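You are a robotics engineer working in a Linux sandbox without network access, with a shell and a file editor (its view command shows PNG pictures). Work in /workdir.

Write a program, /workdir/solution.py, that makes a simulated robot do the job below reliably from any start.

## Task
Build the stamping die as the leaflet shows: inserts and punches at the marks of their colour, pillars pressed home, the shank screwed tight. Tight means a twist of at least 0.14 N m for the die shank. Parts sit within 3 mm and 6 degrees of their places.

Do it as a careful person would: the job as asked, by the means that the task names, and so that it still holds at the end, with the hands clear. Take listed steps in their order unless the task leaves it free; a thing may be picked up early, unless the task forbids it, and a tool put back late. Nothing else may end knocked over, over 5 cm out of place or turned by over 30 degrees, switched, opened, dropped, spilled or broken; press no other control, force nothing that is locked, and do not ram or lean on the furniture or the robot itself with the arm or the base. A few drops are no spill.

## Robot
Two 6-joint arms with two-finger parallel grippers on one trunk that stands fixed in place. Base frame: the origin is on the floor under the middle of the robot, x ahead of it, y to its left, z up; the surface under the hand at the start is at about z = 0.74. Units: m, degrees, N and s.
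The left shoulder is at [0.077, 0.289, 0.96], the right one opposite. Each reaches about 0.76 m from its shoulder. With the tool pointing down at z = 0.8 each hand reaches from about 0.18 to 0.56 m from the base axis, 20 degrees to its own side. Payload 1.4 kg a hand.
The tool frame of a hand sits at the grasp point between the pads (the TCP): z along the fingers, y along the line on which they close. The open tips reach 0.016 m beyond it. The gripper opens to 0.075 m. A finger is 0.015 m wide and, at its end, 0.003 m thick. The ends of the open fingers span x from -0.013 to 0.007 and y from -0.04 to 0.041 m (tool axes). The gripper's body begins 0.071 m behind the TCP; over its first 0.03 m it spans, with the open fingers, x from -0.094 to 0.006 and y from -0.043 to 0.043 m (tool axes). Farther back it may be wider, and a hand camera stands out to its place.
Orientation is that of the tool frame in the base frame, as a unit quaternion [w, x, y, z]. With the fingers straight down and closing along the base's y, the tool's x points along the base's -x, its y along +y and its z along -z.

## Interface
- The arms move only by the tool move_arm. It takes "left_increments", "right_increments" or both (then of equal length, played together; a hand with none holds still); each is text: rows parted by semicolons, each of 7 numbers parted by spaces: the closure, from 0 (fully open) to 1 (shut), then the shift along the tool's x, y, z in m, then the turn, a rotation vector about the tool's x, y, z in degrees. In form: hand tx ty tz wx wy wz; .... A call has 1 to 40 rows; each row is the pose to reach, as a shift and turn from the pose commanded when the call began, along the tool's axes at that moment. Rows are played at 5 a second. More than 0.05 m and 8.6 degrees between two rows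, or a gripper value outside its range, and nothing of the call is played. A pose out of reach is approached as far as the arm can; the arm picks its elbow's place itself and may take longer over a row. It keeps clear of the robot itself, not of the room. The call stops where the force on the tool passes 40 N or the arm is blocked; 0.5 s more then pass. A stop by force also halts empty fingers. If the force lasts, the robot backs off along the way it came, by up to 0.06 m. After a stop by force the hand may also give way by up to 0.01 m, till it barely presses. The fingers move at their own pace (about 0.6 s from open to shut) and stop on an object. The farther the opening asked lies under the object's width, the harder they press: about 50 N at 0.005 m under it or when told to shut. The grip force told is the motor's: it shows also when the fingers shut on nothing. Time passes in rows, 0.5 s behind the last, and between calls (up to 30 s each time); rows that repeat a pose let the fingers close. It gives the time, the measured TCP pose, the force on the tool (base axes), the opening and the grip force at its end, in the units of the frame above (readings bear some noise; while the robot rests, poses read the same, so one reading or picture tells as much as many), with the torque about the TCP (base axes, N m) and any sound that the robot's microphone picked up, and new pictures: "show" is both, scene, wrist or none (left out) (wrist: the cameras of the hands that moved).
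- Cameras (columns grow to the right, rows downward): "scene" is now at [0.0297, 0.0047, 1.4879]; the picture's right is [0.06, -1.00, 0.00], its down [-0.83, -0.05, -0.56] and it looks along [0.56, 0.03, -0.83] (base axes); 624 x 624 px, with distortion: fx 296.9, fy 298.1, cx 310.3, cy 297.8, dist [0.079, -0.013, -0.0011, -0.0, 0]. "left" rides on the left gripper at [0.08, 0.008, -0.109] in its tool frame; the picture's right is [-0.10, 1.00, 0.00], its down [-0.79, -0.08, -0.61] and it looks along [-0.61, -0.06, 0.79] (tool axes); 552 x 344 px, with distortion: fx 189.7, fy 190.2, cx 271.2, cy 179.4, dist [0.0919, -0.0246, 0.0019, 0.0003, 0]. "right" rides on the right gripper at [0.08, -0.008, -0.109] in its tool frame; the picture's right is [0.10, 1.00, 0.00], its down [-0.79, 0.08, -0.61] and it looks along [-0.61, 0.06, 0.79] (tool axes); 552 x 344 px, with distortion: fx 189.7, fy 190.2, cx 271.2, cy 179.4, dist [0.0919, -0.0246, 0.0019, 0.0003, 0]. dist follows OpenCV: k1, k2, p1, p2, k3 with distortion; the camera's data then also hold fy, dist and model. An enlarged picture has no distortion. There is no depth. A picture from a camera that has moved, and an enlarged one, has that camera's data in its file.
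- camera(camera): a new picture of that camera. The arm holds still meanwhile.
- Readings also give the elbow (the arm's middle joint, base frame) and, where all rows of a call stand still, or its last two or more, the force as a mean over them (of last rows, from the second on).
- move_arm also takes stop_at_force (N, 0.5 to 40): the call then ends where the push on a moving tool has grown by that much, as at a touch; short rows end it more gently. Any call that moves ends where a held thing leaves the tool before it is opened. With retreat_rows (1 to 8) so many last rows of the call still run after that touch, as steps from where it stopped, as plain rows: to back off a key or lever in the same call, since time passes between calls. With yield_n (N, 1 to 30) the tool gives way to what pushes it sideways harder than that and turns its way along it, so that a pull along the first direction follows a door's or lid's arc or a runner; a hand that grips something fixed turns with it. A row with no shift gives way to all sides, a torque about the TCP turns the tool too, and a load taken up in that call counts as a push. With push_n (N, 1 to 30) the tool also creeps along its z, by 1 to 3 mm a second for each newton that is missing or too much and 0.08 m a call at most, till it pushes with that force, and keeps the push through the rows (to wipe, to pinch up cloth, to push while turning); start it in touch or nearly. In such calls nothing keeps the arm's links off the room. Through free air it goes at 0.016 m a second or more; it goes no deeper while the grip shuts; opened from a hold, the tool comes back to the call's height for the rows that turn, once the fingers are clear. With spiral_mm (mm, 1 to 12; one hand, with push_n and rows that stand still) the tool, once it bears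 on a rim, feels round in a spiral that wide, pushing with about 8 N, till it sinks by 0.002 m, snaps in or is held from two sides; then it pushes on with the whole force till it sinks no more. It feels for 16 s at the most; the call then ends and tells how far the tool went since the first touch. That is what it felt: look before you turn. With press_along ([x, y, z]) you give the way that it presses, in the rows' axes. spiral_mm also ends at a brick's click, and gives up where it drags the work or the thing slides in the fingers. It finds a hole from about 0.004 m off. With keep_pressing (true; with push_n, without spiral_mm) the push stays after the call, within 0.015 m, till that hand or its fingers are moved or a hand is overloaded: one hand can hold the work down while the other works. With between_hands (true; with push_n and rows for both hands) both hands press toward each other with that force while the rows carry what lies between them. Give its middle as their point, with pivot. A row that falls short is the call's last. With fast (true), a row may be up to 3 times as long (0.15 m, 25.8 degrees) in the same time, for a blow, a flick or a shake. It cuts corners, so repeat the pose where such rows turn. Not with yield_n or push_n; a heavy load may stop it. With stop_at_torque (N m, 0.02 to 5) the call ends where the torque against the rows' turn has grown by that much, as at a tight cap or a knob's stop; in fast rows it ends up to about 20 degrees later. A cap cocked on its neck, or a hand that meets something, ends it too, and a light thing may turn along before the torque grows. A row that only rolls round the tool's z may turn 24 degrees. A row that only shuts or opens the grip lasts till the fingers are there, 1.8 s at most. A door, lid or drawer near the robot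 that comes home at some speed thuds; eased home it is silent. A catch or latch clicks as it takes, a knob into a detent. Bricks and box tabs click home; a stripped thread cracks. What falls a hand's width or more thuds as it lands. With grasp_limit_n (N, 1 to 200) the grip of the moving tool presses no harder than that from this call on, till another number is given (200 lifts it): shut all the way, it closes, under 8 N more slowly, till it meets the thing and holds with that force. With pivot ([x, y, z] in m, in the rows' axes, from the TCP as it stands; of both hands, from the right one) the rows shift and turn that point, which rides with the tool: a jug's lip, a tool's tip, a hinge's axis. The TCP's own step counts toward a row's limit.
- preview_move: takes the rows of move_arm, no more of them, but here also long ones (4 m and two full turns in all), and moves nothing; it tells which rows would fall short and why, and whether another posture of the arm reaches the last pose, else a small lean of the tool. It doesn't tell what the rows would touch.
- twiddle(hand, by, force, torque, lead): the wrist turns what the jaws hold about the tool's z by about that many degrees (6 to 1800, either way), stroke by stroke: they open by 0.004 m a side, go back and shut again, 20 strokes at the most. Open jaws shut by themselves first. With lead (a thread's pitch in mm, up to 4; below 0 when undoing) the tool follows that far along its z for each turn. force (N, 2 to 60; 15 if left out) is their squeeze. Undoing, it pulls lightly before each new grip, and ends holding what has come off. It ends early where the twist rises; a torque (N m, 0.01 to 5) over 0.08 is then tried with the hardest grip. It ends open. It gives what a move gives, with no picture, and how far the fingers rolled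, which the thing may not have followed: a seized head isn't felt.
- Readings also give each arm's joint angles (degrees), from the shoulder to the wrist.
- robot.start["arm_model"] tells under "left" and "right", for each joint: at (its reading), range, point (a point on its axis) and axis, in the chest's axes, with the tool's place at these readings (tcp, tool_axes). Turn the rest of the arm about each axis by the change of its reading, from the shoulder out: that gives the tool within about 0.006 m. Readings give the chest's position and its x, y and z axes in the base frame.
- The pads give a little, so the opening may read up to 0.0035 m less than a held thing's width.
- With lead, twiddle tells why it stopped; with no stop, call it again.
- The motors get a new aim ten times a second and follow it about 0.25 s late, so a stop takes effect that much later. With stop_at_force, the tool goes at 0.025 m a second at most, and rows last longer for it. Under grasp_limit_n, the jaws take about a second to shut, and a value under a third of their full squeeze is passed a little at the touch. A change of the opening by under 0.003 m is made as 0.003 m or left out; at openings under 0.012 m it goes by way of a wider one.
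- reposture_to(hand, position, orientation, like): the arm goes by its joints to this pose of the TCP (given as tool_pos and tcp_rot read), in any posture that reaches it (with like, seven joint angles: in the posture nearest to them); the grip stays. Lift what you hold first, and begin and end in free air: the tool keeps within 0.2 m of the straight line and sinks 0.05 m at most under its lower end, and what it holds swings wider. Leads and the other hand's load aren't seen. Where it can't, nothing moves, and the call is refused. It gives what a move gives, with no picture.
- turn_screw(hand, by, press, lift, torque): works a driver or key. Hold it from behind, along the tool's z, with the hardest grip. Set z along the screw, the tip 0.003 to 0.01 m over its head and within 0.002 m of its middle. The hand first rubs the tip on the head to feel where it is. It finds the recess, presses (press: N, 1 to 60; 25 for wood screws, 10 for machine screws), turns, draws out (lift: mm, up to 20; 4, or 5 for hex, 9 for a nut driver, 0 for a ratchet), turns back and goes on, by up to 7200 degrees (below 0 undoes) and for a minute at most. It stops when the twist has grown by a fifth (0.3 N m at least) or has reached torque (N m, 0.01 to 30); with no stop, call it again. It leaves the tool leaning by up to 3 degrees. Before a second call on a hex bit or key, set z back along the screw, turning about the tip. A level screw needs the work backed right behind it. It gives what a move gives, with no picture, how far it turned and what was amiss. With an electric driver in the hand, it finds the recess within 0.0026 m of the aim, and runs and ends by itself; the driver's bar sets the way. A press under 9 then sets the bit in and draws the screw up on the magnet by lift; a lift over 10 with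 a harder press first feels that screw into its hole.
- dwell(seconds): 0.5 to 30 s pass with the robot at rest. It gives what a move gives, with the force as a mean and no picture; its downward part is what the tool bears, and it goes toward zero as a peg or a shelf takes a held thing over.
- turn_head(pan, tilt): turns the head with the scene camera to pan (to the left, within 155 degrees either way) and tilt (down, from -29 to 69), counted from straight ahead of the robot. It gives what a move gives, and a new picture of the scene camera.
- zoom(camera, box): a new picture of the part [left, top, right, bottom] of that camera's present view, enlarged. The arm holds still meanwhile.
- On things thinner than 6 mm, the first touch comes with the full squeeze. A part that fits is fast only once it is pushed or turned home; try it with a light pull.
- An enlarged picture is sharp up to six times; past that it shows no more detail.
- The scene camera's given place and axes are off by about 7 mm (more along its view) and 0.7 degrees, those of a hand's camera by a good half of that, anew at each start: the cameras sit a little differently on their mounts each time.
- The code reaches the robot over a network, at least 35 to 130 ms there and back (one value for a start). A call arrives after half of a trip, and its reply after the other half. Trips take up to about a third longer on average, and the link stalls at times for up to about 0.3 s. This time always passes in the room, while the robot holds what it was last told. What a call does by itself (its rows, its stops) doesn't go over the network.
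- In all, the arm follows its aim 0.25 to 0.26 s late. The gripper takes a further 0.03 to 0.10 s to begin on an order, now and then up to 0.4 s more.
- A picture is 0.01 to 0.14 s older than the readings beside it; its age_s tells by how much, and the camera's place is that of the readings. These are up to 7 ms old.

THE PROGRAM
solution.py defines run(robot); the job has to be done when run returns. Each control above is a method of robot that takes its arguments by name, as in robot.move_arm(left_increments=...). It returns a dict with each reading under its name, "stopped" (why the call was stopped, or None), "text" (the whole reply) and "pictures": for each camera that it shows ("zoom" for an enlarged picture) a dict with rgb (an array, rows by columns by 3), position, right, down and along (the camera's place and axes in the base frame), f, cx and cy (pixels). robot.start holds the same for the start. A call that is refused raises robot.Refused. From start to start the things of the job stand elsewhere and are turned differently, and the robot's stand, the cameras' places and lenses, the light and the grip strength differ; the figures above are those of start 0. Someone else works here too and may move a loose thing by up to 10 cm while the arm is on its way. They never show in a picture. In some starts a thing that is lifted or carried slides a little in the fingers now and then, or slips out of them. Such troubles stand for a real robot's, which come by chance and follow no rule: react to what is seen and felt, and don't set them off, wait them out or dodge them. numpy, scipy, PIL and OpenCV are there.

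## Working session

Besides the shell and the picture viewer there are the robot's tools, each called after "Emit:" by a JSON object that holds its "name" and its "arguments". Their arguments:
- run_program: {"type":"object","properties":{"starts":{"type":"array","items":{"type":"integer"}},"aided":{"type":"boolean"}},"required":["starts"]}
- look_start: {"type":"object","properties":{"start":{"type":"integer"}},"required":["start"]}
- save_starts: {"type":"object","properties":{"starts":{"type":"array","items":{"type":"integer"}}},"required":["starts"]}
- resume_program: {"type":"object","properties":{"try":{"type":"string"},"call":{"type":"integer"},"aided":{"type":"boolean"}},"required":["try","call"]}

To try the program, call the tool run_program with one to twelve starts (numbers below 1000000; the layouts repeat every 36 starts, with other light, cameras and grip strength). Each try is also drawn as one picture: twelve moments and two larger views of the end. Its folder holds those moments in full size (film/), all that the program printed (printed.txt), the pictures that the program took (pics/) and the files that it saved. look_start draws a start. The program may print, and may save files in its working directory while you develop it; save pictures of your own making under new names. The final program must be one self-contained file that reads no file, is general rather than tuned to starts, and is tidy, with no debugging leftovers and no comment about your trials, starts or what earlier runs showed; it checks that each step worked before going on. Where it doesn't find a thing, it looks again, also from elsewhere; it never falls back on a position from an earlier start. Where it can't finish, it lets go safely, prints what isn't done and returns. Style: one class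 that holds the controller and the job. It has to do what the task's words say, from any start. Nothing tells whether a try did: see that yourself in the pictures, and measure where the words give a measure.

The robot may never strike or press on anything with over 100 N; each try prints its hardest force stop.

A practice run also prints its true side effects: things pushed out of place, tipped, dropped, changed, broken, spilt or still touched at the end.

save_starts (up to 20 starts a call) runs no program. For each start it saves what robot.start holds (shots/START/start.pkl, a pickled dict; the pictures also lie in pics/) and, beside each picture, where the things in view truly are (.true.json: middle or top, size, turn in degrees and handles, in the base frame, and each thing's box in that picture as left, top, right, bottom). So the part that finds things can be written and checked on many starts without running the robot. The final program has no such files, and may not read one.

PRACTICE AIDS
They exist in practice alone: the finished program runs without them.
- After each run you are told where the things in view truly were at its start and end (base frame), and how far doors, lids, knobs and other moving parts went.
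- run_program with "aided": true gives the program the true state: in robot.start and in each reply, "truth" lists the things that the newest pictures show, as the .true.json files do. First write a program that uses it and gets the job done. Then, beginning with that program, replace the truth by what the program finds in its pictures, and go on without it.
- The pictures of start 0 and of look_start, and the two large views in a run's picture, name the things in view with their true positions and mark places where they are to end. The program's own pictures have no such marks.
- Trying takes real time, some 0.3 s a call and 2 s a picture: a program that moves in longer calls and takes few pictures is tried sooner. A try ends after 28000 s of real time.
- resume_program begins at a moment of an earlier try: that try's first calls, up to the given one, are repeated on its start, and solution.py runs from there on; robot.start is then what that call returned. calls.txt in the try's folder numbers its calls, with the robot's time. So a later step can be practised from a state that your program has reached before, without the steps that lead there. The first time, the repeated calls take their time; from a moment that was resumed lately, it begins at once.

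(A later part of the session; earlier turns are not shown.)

Emit:
{"name": "run_program", "arguments": {"starts": [84,85,86,87,88,89,108,109]}}

```text
start 84: the program ran to its end; ended at 1228 s after 697 calls; force stops 0; side effects: none; picture: runs/051_start84/film.png
truly, at the start (base frame, m): die shoe middle [0.414, 0.11, 0.752], turned -89.0 degrees; strip guide middle [0.26, 0.232, 0.754], turned -129.0 degrees; die spring middle [0.264, 0.115, 0.756], turned 18.0 degrees; bronze bush middle [0.289, -0.047, 0.751], turned 55.0 degrees; strip guide middle [0.545, 0.322, 0.754], turned -126.0 degrees; die spring middle [0.327, 0.071, 0.756], turned -55.0 degrees; bronze bush middle [0.356, -0.28, 0.751], turned 111.0 degrees; pilot insert middle [0.239, -0.121, 0.752], turned -178.0 degrees; pilot punch middle [0.49, -0.232, 0.778], turned -90.0 degrees; slot insert middle [0.26, 0.024, 0.752], turned 49.0 degrees; slot punch middle [0.49, -0.149, 0.779], turned -90.0 degrees; form insert middle [0.415, -0.285, 0.752], turned 167.0 degrees; form punch middle [0.49, -0.274, 0.778], turned -90.0 degrees; parting insert middle [0.334, -0.128, 0.752], turned -125.0 degrees; parting punch middle [0.49, -0.19, 0.778], turned -90.0 degrees; stripper plate middle [0.234, 0.391, 0.745], turned -104.0 degrees
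truly, at the end (base frame, m): die shoe middle [0.348, 0.012, 0.752], turned -90.0 degrees; strip guide middle [0.325, 0.013, 0.762], turned 90.0 degrees; die spring middle [0.348, 0.079, 0.802], turned 88.0 degrees; bronze bush middle [0.348, 0.078, 0.829], turned 98.0 degrees; strip guide middle [0.369, 0.013, 0.762], turned 90.0 degrees; die spring middle [0.347, -0.054, 0.802], turned -83.0 degrees; pilot insert middle [0.347, 0.052, 0.76], turned -90.0 degrees; pilot punch middle [0.348, 0.051, 0.81], turned -90.0 degrees; slot insert middle [0.347, 0.026, 0.76], turned 89.0 degrees; slot punch middle [0.348, 0.025, 0.81], turned -90.0 degrees; form insert middle [0.347, -0.001, 0.76], turned -90.0 degrees; form punch middle [0.348, -0.001, 0.81], turned -90.0 degrees; parting insert middle [0.348, -0.026, 0.76], turned -89.0 degrees; parting punch middle [0.348, -0.027, 0.81], turned -90.0 degrees; stripper plate middle [0.347, 0.012, 0.781], turned 90.0 degrees; punch plate middle [0.348, 0.012, 0.827], turned 90.0 degrees
The die is built.
[697 t1228 f413] real 1137 cpu 79

start 85: the program ran to its end; ended at 1234 s after 712 calls; force stops 0; side effects: none; picture: runs/051_start85/film.png
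truly, at the start (base frame, m): die shoe middle [0.246, 0.145, 0.752], turned 79.0 degrees; strip guide middle [0.35, 0.532, 0.754], turned -169.0 degrees; die spring middle [0.49, 0.165, 0.756], turned 51.0 degrees; bronze bush middle [0.552, -0.33, 0.751], turned -15.0 degrees; strip guide middle [0.551, 0.548, 0.754], turned -7.0 degrees; die spring middle [0.27, -0.198, 0.756], turned 118.0 degrees; bronze bush middle [0.411, 0.065, 0.751], turned -147.0 degrees; pilot insert middle [0.281, -0.134, 0.752], turned -40.0 degrees; pilot punch middle [0.49, -0.182, 0.778], turned -90.0 degrees; slot insert middle [0.337, -0.081, 0.752], turned 33.0 degrees; slot punch middle [0.49, -0.099, 0.779], turned -90.0 degrees; form insert middle [0.379, -0.233, 0.752], turned -6.0 degrees; form punch middle [0.49, -0.224, 0.778], turned -90.0 degrees; parting insert middle [0.313, 0.005, 0.752], turned 35.0 degrees; parting punch middle [0.49, -0.14, 0.778], turned -90.0 degrees; stripper plate middle [0.455, 0.288, 0.745], turned -16.0 degrees
truly, at the end (base frame, m): die shoe middle [0.277, 0.068, 0.752], turned 79.0 degrees; strip guide middle [0.299, 0.064, 0.762], turned 79.0 degrees; die spring middle [0.264, 0.004, 0.802], turned 2.0 degrees; bronze bush middle [0.29, 0.133, 0.829], turned 56.0 degrees; strip guide middle [0.255, 0.072, 0.762], turned -101.0 degrees; die spring middle [0.289, 0.133, 0.802], turned 153.0 degrees; bronze bush middle [0.264, 0.003, 0.829], turned -164.0 degrees; pilot insert middle [0.269, 0.03, 0.76], turned 79.0 degrees; pilot punch middle [0.269, 0.029, 0.81], turned -101.0 degrees; slot insert middle [0.275, 0.055, 0.76], turned 79.0 degrees; slot punch middle [0.274, 0.055, 0.81], turned -102.0 degrees; form insert middle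 [0.28, 0.081, 0.76], turned 79.0 degrees; form punch middle [0.279, 0.08, 0.81], turned -101.0 degrees; parting insert middle [0.284, 0.106, 0.76], turned 79.0 degrees; parting punch middle [0.284, 0.106, 0.81], turned -101.0 degrees; stripper plate middle [0.277, 0.067, 0.781], turned -101.0 degrees
The die is built.
[712 t1234 f443] real 1087 cpu 85

start 86: the program ran to its end; ended at 1300 s after 733 calls; force stops 0; side effects: none; picture: runs/051_start86/film.png
truly, at the start (base frame, m): die shoe middle [0.386, 0.113, 0.752], turned -85.0 degrees; strip guide middle [0.51, 0.392, 0.754], turned -106.0 degrees; die spring middle [0.344, -0.35, 0.756], turned 68.0 degrees; bronze bush middle [0.231, 0.127, 0.751], turned 178.0 degrees; strip guide middle [0.672, 0.428, 0.754], turned 151.0 degrees; die spring middle [0.229, -0.369, 0.756], turned -14.0 degrees; bronze bush middle [0.337, -0.086, 0.751], turned 78.0 degrees; pilot insert middle [0.397, -0.213, 0.752], turned 116.0 degrees; pilot punch middle [0.49, -0.232, 0.778], turned -90.0 degrees; slot insert middle [0.285, 0.003, 0.752], turned 56.0 degrees; slot punch middle [0.49, -0.149, 0.779], turned -90.0 degrees; form insert middle [0.248, -0.248, 0.752], turned 146.0 degrees; form punch middle [0.49, -0.274, 0.778], turned -90.0 degrees; parting insert middle [0.269, -0.109, 0.752], turned -6.0 degrees; parting punch middle [0.49, -0.19, 0.778], turned -90.0 degrees; stripper plate middle [0.262, 0.422, 0.745], turned -100.0 degrees
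truly, at the end (base frame, m): die shoe middle [0.348, 0.017, 0.752], turned -85.0 degrees; strip guide middle [0.326, 0.016, 0.762], turned 94.0 degrees; die spring middle [0.343, 0.083, 0.802], turned 129.0 degrees; bronze bush middle [0.343, 0.083, 0.829], turned 89.0 degrees; bronze bush middle [0.353, -0.049, 0.829], turned 102.0 degrees; pilot insert middle [0.345, 0.056, 0.76], turned -85.0 degrees; pilot punch middle [0.345, 0.055, 0.81], turned -86.0 degrees; slot insert middle [0.347, 0.03, 0.76], turned 94.0 degrees; slot punch middle [0.347, 0.029, 0.81], turned -85.0 degrees; form insert middle [0.349, 0.004, 0.76], turned -85.0 degrees; form punch middle [0.349, 0.003, 0.81], turned -86.0 degrees; parting insert middle [0.351, -0.021, 0.76], turned 95.0 degrees; parting punch middle [0.351, -0.023, 0.81], turned -86.0 degrees; stripper plate middle [0.348, 0.017, 0.781], turned 94.0 degrees; punch plate middle [0.348, 0.017, 0.827], turned -86.0 degrees; top plate middle [0.348, 0.017, 0.851], turned -86.0 degrees
The die is built.
[733 t1300 f449] real 1174 cpu 86

start 87: the program ran to its end; ended at 344 s after 51 calls; force stops 0; side effects: none; picture: runs/051_start87/film.png
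truly, at the start (base frame, m): die shoe middle [0.491, 0.165, 0.752], turned 173.0 degrees; strip guide middle [0.626, 0.481, 0.754], turned -167.0 degrees; die spring middle [0.573, -0.047, 0.756], turned -122.0 degrees; bronze bush middle [0.395, -0.106, 0.751], turned 148.0 degrees; strip guide middle [0.4, 0.058, 0.754], turned -158.0 degrees; die spring middle [0.339, -0.214, 0.756], turned 106.0 degrees; bronze bush middle [0.654, -0.246, 0.751], turned -17.0 degrees; pilot insert middle [0.332, -0.108, 0.752], turned -100.0 degrees; pilot punch middle [0.54, -0.282, 0.778], turned -90.0 degrees; slot insert middle [0.475, -0.053, 0.752], turned -20.0 degrees; slot punch middle [0.54, -0.199, 0.779], turned -90.0 degrees; form insert middle [0.44, -0.196, 0.752], turned 151.0 degrees; form punch middle [0.54, -0.324, 0.778], turned -90.0 degrees; parting insert middle [0.459, -0.103, 0.752], turned -136.0 degrees; parting punch middle [0.54, -0.24, 0.778], turned -90.0 degrees; stripper plate middle [0.306, 0.373, 0.745], turned -68.0 degrees
truly, at the end (base frame, m): die shoe middle [0.491, 0.165, 0.752], turned 173.0 degrees; strip guide middle [0.626, 0.481, 0.754], turned -167.0 degrees; die spring middle [0.573, -0.047, 0.756], turned -122.0 degrees; bronze bush middle [0.395, -0.106, 0.751], turned 148.0 degrees; strip guide middle [0.4, 0.058, 0.754], turned -158.0 degrees; die spring middle [0.339, -0.214, 0.756], turned 106.0 degrees; bronze bush middle [0.654, -0.246, 0.751], turned -17.0 degrees; pilot insert middle [0.332, -0.108, 0.752], turned -100.0 degrees; pilot punch middle [0.54, -0.282, 0.778], turned -90.0 degrees; slot insert middle [0.475, -0.053, 0.752], turned -20.0 degrees; slot punch middle [0.54, -0.199, 0.779], turned -90.0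 degrees; form insert middle [0.44, -0.196, 0.752], turned 151.0 degrees; form punch middle [0.54, -0.324, 0.778], turned -90.0 degrees; parting insert middle [0.459, -0.103, 0.752], turned -136.0 degrees; parting punch middle [0.54, -0.24, 0.778], turned -90.0 degrees; stripper plate middle [0.306, 0.373, 0.745], turned -68.0 degrees
Not done: finding the parts, placing the shoe, red insert, yellow insert, blue insert, grey insert, guide, guide, pillar, pillar, stripper, spring, spring, bush, bush, holder, red punch, yellow punch, blue punch, grey punch, top plate, shank, tightening the shank
[51 t343 f1723] real 761 cpu 466

start 88: the program ran to its end; ended at 427 s after 164 calls; force stops 0; side effects: none; picture: runs/051_start88/film.png
truly, at the start (base frame, m): die shoe middle [0.399, 0.07, 0.752], turned 127.0 degrees; strip guide middle [0.284, 0.217, 0.754], turned 165.0 degrees; die spring middle [0.342, -0.238, 0.756], turned 62.0 degrees; bronze bush middle [0.6, -0.462, 0.751], turned -26.0 degrees; strip guide middle [0.599, 0.368, 0.754], turned -69.0 degrees; die spring middle [0.266, -0.189, 0.756], turned -105.0 degrees; bronze bush middle [0.695, -0.319, 0.751], turned 46.0 degrees; pilot insert middle [0.466, -0.222, 0.752], turned -46.0 degrees; pilot punch middle [0.54, -0.282, 0.778], turned -90.0 degrees; slot insert middle [0.565, -0.043, 0.752], turned -105.0 degrees; slot punch middle [0.54, -0.199, 0.779], turned -90.0 degrees; form insert middle [0.465, -0.31, 0.752], turned 119.0 degrees; form punch middle [0.54, -0.324, 0.778], turned -90.0 degrees; parting insert middle [0.373, -0.176, 0.752], turned 87.0 degrees; parting punch middle [0.54, -0.24, 0.778], turned -90.0 degrees; stripper plate middle [0.405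, 0.424, 0.745], turned 94.0 degrees
truly, at the end (base frame, m): die shoe middle [0.352, -0.004, 0.752], turned 126.0 degrees; strip guide middle [0.284, 0.217, 0.754], turned 165.0 degrees; die spring middle [0.342, -0.238, 0.756], turned 62.0 degrees; bronze bush middle [0.6, -0.462, 0.751], turned -26.0 degrees; strip guide middle [0.599, 0.368, 0.754], turned -69.0 degrees; die spring middle [0.266, -0.189, 0.756], turned -105.0 degrees; bronze bush middle [0.695, -0.319, 0.751], turned 46.0 degrees; pilot insert middle [0.466, -0.222, 0.752], turned -46.0 degrees; pilot punch middle [0.54, -0.282, 0.778], turned -90.0 degrees; slot insert middle [0.565, -0.043, 0.752], turned -105.0 degrees; slot punch middle [0.54, -0.199, 0.779], turned -90.0 degrees; form insert middle [0.377, -0.27, 0.752], turned 110.0 degrees; form punch middle [0.54, -0.324, 0.778], turned -90.0 degrees; parting insert middle [0.373, -0.176, 0.752], turned 87.0 degrees; parting punch middle [0.54, -0.24, 0.778], turned -90.0 degrees; stripper plate middle [0.405, 0.424, 0.745], turned 94.0 degrees
Not done: red insert, yellow insert, blue insert, grey insert, guide, guide, pillar, pillar, stripper, spring, spring, bush, bush, holder, red punch, yellow punch, blue punch, grey punch, top plate, shank, tightening the shank
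[164 t427 f521] real 355 cpu 82

start 89: the program ran to its end; ended at 1486 s after 847 calls; force stops 0; side effects: none; picture: runs/051_start89/film.png
truly, at the start (base frame, m): die shoe middle [0.515, 0.146, 0.752], turned 15.0 degrees; strip guide middle [0.495, 0.312, 0.754], turned -129.0 degrees; die spring middle [0.365, -0.25, 0.756], turned -107.0 degrees; bronze bush middle [0.723, -0.072, 0.751], turned -72.0 degrees; strip guide middle [0.377, 0.146, 0.754], turned 83.0 degrees; die spring middle [0.276, -0.124, 0.756], turned 117.0 degrees; bronze bush middle [0.712, 0.049, 0.751], turned -124.0 degrees; pilot insert middle [0.404, -0.074, 0.752], turned 107.0 degrees; pilot punch middle [0.54, -0.132, 0.778], turned -90.0 degrees; slot insert middle [0.306, 0.019, 0.752], turned -28.0 degrees; slot punch middle [0.54, -0.049, 0.779], turned -90.0 degrees; form insert middle [0.448, -0.178, 0.752], turned -77.0 degrees; form punch middle [0.54, -0.174, 0.778], turned -90.0 degrees; parting insert middle [0.389, 0.021, 0.752], turned 29.0 degrees; parting punch middle [0.54, -0.09, 0.778], turned -90.0 degrees; stripper plate middle [0.376, 0.397, 0.745], turned -112.0 degrees
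truly, at the end (base frame, m): die shoe middle [0.343, 0.02, 0.752], turned 15.0 degrees; strip guide middle [0.337, 0.042, 0.762], turned -165.0 degrees; die spring middle [0.407, 0.037, 0.802], turned -70.0 degrees; strip guide middle [0.348, -0.001, 0.762], turned -165.0 degrees; die spring middle [0.279, 0.003, 0.802], turned 130.0 degrees; pilot insert middle [0.306, 0.01, 0.76], turned 15.0 degrees; pilot punch middle [0.305, 0.011, 0.81], turned -165.0 degrees; slot insert middle [0.33, 0.017, 0.76], turned 15.0 degrees; slot punch middle [0.331, 0.017, 0.81], turned -165.0 degrees; form insert middle [0.356, 0.023, 0.76], turned -164.0 degrees; form punch middle [0.356, 0.023, 0.81], turned -165.0 degrees; parting insert middle [0.381, 0.031, 0.76], turned 15.0 degrees; parting punch middle [0.381, 0.03, 0.81], turned -165.0 degrees; stripper plate middle [0.344, 0.02, 0.781], turned -165.0 degrees; punch plate middle [0.343, 0.02, 0.827], turned -165.0 degrees; top plate middle [0.343, 0.02, 0.851], turned 14.0 degrees
The die is built.
[847 t1486 f482] real 1226 cpu 95

start 108: the program ran to its end; ended at 1640 s after 883 calls; force stops 0; side effects: none; picture: runs/051_start108/film.png
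truly, at the start (base frame, m): die shoe middle [0.366, 0.093, 0.752], turned -148.0 degrees; strip guide middle [0.702, 0.436, 0.754], turned 39.0 degrees; die spring middle [0.634, -0.172, 0.756], turned -119.0 degrees; bronze bush middle [0.427, -0.047, 0.751], turned 161.0 degrees; strip guide middle [0.591, 0.126, 0.754], turned 46.0 degrees; die spring middle [0.408, -0.101, 0.756], turned 20.0 degrees; bronze bush middle [0.653, -0.251, 0.751], turned -141.0 degrees; pilot insert middle [0.343, -0.253, 0.752], turned 129.0 degrees; pilot punch middle [0.54, -0.282, 0.778], turned -90.0 degrees; slot insert middle [0.582, -0.015, 0.752], turned 54.0 degrees; slot punch middle [0.54, -0.199, 0.779], turned -90.0 degrees; form insert middle [0.407, -0.179, 0.752], turned 7.0 degrees; form punch middle [0.54, -0.324, 0.778], turned -90.0 degrees; parting insert middle [0.352, -0.135, 0.752], turned -119.0 degrees; parting punch middle [0.54, -0.24, 0.778], turned -90.0 degrees; stripper plate middle [0.302, 0.34, 0.745], turned -85.0 degrees
truly, at the end (base frame, m): die shoe middle [0.343, 0.013, 0.752], turned -148.0 degrees; bronze bush middle [0.399, 0.048, 0.829], turned 171.0 degrees; strip guide middle [0.331, 0.032, 0.762], turned 32.0 degrees; die spring middle [0.399, 0.048, 0.802], turned -71.0 degrees; bronze bush middle [0.288, -0.022, 0.829], turned -3.0 degrees; pilot insert middle [0.376, 0.034, 0.76], turned -148.0 degrees; pilot punch middle [0.376, 0.033, 0.81], turned -148.0 degrees; slot insert middle [0.355, 0.021, 0.76], turned 32.0 degrees; slot punch middle [0.354, 0.02, 0.81], turned -148.0 degrees; form insert middle [0.332, 0.006, 0.76], turned 33.0 degrees; form punch middle [0.332, 0.005, 0.81], turned 32.0 degrees; parting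 insert middle [0.31, -0.008, 0.76], turned -148.0 degrees; parting punch middle [0.31, -0.008, 0.81], turned -148.0 degrees; stripper plate middle [0.344, 0.013, 0.781], turned -148.0 degrees; punch plate middle [0.343, 0.012, 0.827], turned -148.0 degrees; top plate middle [0.344, 0.013, 0.851], turned 32.0 degrees
The die is built.
[883 t1640 f588] real 1346 cpu 106

start 109: the program ran to its end; ended at 1307 s after 725 calls; force stops 0; side effects: none; picture: runs/051_start109/film.png
truly, at the start (base frame, m): die shoe middle [0.322, 0.267, 0.752], turned -132.0 degrees; strip guide middle [0.662, 0.494, 0.754], turned 152.0 degrees; die spring middle [0.409, -0.076, 0.756], turned 137.0 degrees; bronze bush middle [0.42, -0.208, 0.751], turned 131.0 degrees; strip guide middle [0.485, 0.233, 0.754], turned 100.0 degrees; die spring middle [0.562, -0.047, 0.756], turned -124.0 degrees; bronze bush middle [0.31, -0.103, 0.751], turned -151.0 degrees; pilot insert middle [0.276, 0.006, 0.752], turned 126.0 degrees; pilot punch middle [0.49, -0.132, 0.778], turned -90.0 degrees; slot insert middle [0.303, 0.081, 0.752], turned -50.0 degrees; slot punch middle [0.49, -0.049, 0.779], turned -90.0 degrees; form insert middle [0.562, -0.13, 0.752], turned -32.0 degrees; form punch middle [0.49, -0.174, 0.778], turned -90.0 degrees; parting insert middle [0.411, 0.04, 0.752], turned 51.0 degrees; parting punch middle [0.49, -0.09, 0.778], turned -90.0 degrees; stripper plate middle [0.249, 0.51, 0.745], turned -75.0 degrees
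truly, at the end (base frame, m): die shoe middle [0.304, 0.044, 0.752], turned -132.0 degrees; strip guide middle [0.32, 0.029, 0.762], turned 48.0 degrees; die spring middle [0.348, 0.094, 0.802], turned 136.0 degrees; bronze bush middle [0.26, -0.005, 0.829], turned 90.0 degrees; strip guide middle [0.287, 0.058, 0.762], turned 48.0 degrees; die spring middle [0.261, -0.005, 0.802], turned -102.0 degrees; bronze bush middle [0.348, 0.093, 0.829], turned -155.0 degrees; pilot insert middle [0.33, 0.073, 0.76], turned -132.0 degrees; pilot punch middle [0.33, 0.073, 0.81], turned -132.0 degrees; slot insert middle [0.313, 0.054, 0.76], turned -132.0 degrees; slot punch middle [0.313, 0.053, 0.81], turned -132.0 degrees; form insert middle [0.295, 0.034, 0.76], turned 48.0 degrees; form punch middle [0.295, 0.034, 0.81], turned -132.0 degrees; parting insert middle [0.278, 0.015, 0.76], turned 48.0 degrees; parting punch middle [0.277, 0.014, 0.81], turned -132.0 degrees; stripper plate middle [0.304, 0.043, 0.781], turned 48.0 degrees
The die is built.
[725 t1306 f422] real 1146 cpu 80
```

```bash
cd /workdir; dev/sm 051 200 12; cat dev/cfg.py; wc -l src/*
```

```text
== 051_start108 The die is built. [883 t1640 f588] real 1346 cpu 106 
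[129] !! find_closely the blue insert is not where it was
[193] TEXT move_arm stopped in row 8 (left hand): the held thing left the tool; the commanded pose is now the measured one
[203] plan_pickup guide on its side twist_for [ 0. 0. -15.]
[397] TEXT move_arm stopped in row 8 (right hand): the held thing left the tool; the commanded pose is now the measured one
[464] TEXT move_arm heard: thud | stopped in row 8 (right hand): the held thing left the tool; the commanded pose is now the measured one
== 051_start109 The die is built. [725 t1306 f422] real 1146 cpu 80 
== 051_start84 The die is built. [697 t1228 f413] real 1137 cpu 79 
== 051_start85 The die is built. [712 t1234 f443] real 1087 cpu 85 
[145] TEXT move_arm stopped in row 3 (right hand): the held thing left the tool; the commanded pose is now the measured one
== 051_start86 The die is built. [733 t1300 f449] real 1174 cpu 86 
[44] !! find_closely the bush is not where it was
== 051_start87 Not done: finding the parts, placing the shoe, red insert, yellow insert, blue insert, grey insert, guide, guide, pillar, pillar, stripper, spring, sp
[7] !! overlook the shoe or the rack is not to be seen
[11] !! overlook the shoe or the rack is not to be seen
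[15] !! overlook the shoe or the rack is not to be seen
[19] !! overlook the shoe or the rack is not to be seen
[23] !! overlook the shoe or the rack is not to be seen
[27] !! overlook the shoe or the rack is not to be seen
[31] !! overlook the shoe or the rack is not to be seen
[35] !! overlook the shoe or the rack is not to be seen
[39] !! overlook the shoe or the rack is not to be seen
[43] !! overlook the shoe or the rack is not to be seen
[47] !! overlook the shoe or the rack is not to be seen
[51] !! overlook the shoe or the rack is not to be seen
== 051_start88 Not done: red insert, yellow insert, blue insert, grey insert, guide, guide, pillar, pillar, stripper, spring, spring, bush, bush, holder, red punch, 
[62] !! find_closely the red insert is not where it was
[71] !! find_closely the red insert is not where it was
[80] !! find_closely the red insert is not where it was
[89] !! find_closely the red insert is not where it was
[98] !! find_closely the red insert is not where it was
[107] !! find_closely the red insert is not where it was
[116] !! find_closely the red insert is not where it was
[125] !! find_closely the red insert is not where it was
[134] !! find_closely the red insert is not where it was
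[143] !! find_closely the red insert is not where it was
[152] !! find_closely the red insert is not where it was
[161] !! find_closely the red insert is not where it was
== 051_start89 The die is built. [847 t1486 f482] real 1226 cpu 95 
[519] plan_pickup holder twist_for None
[532] shove holder [566. 645.]
def main(b):
    b.build()
   126 src/a_geometry.py
   255 src/b_shapes.py
   268 src/c_vision.py
   380 src/d_robot.py
   415 src/e_look.py
   394 src/f_handle.py
   271 src/g_job.py
    62 src/h_run.py
  2171 total
```

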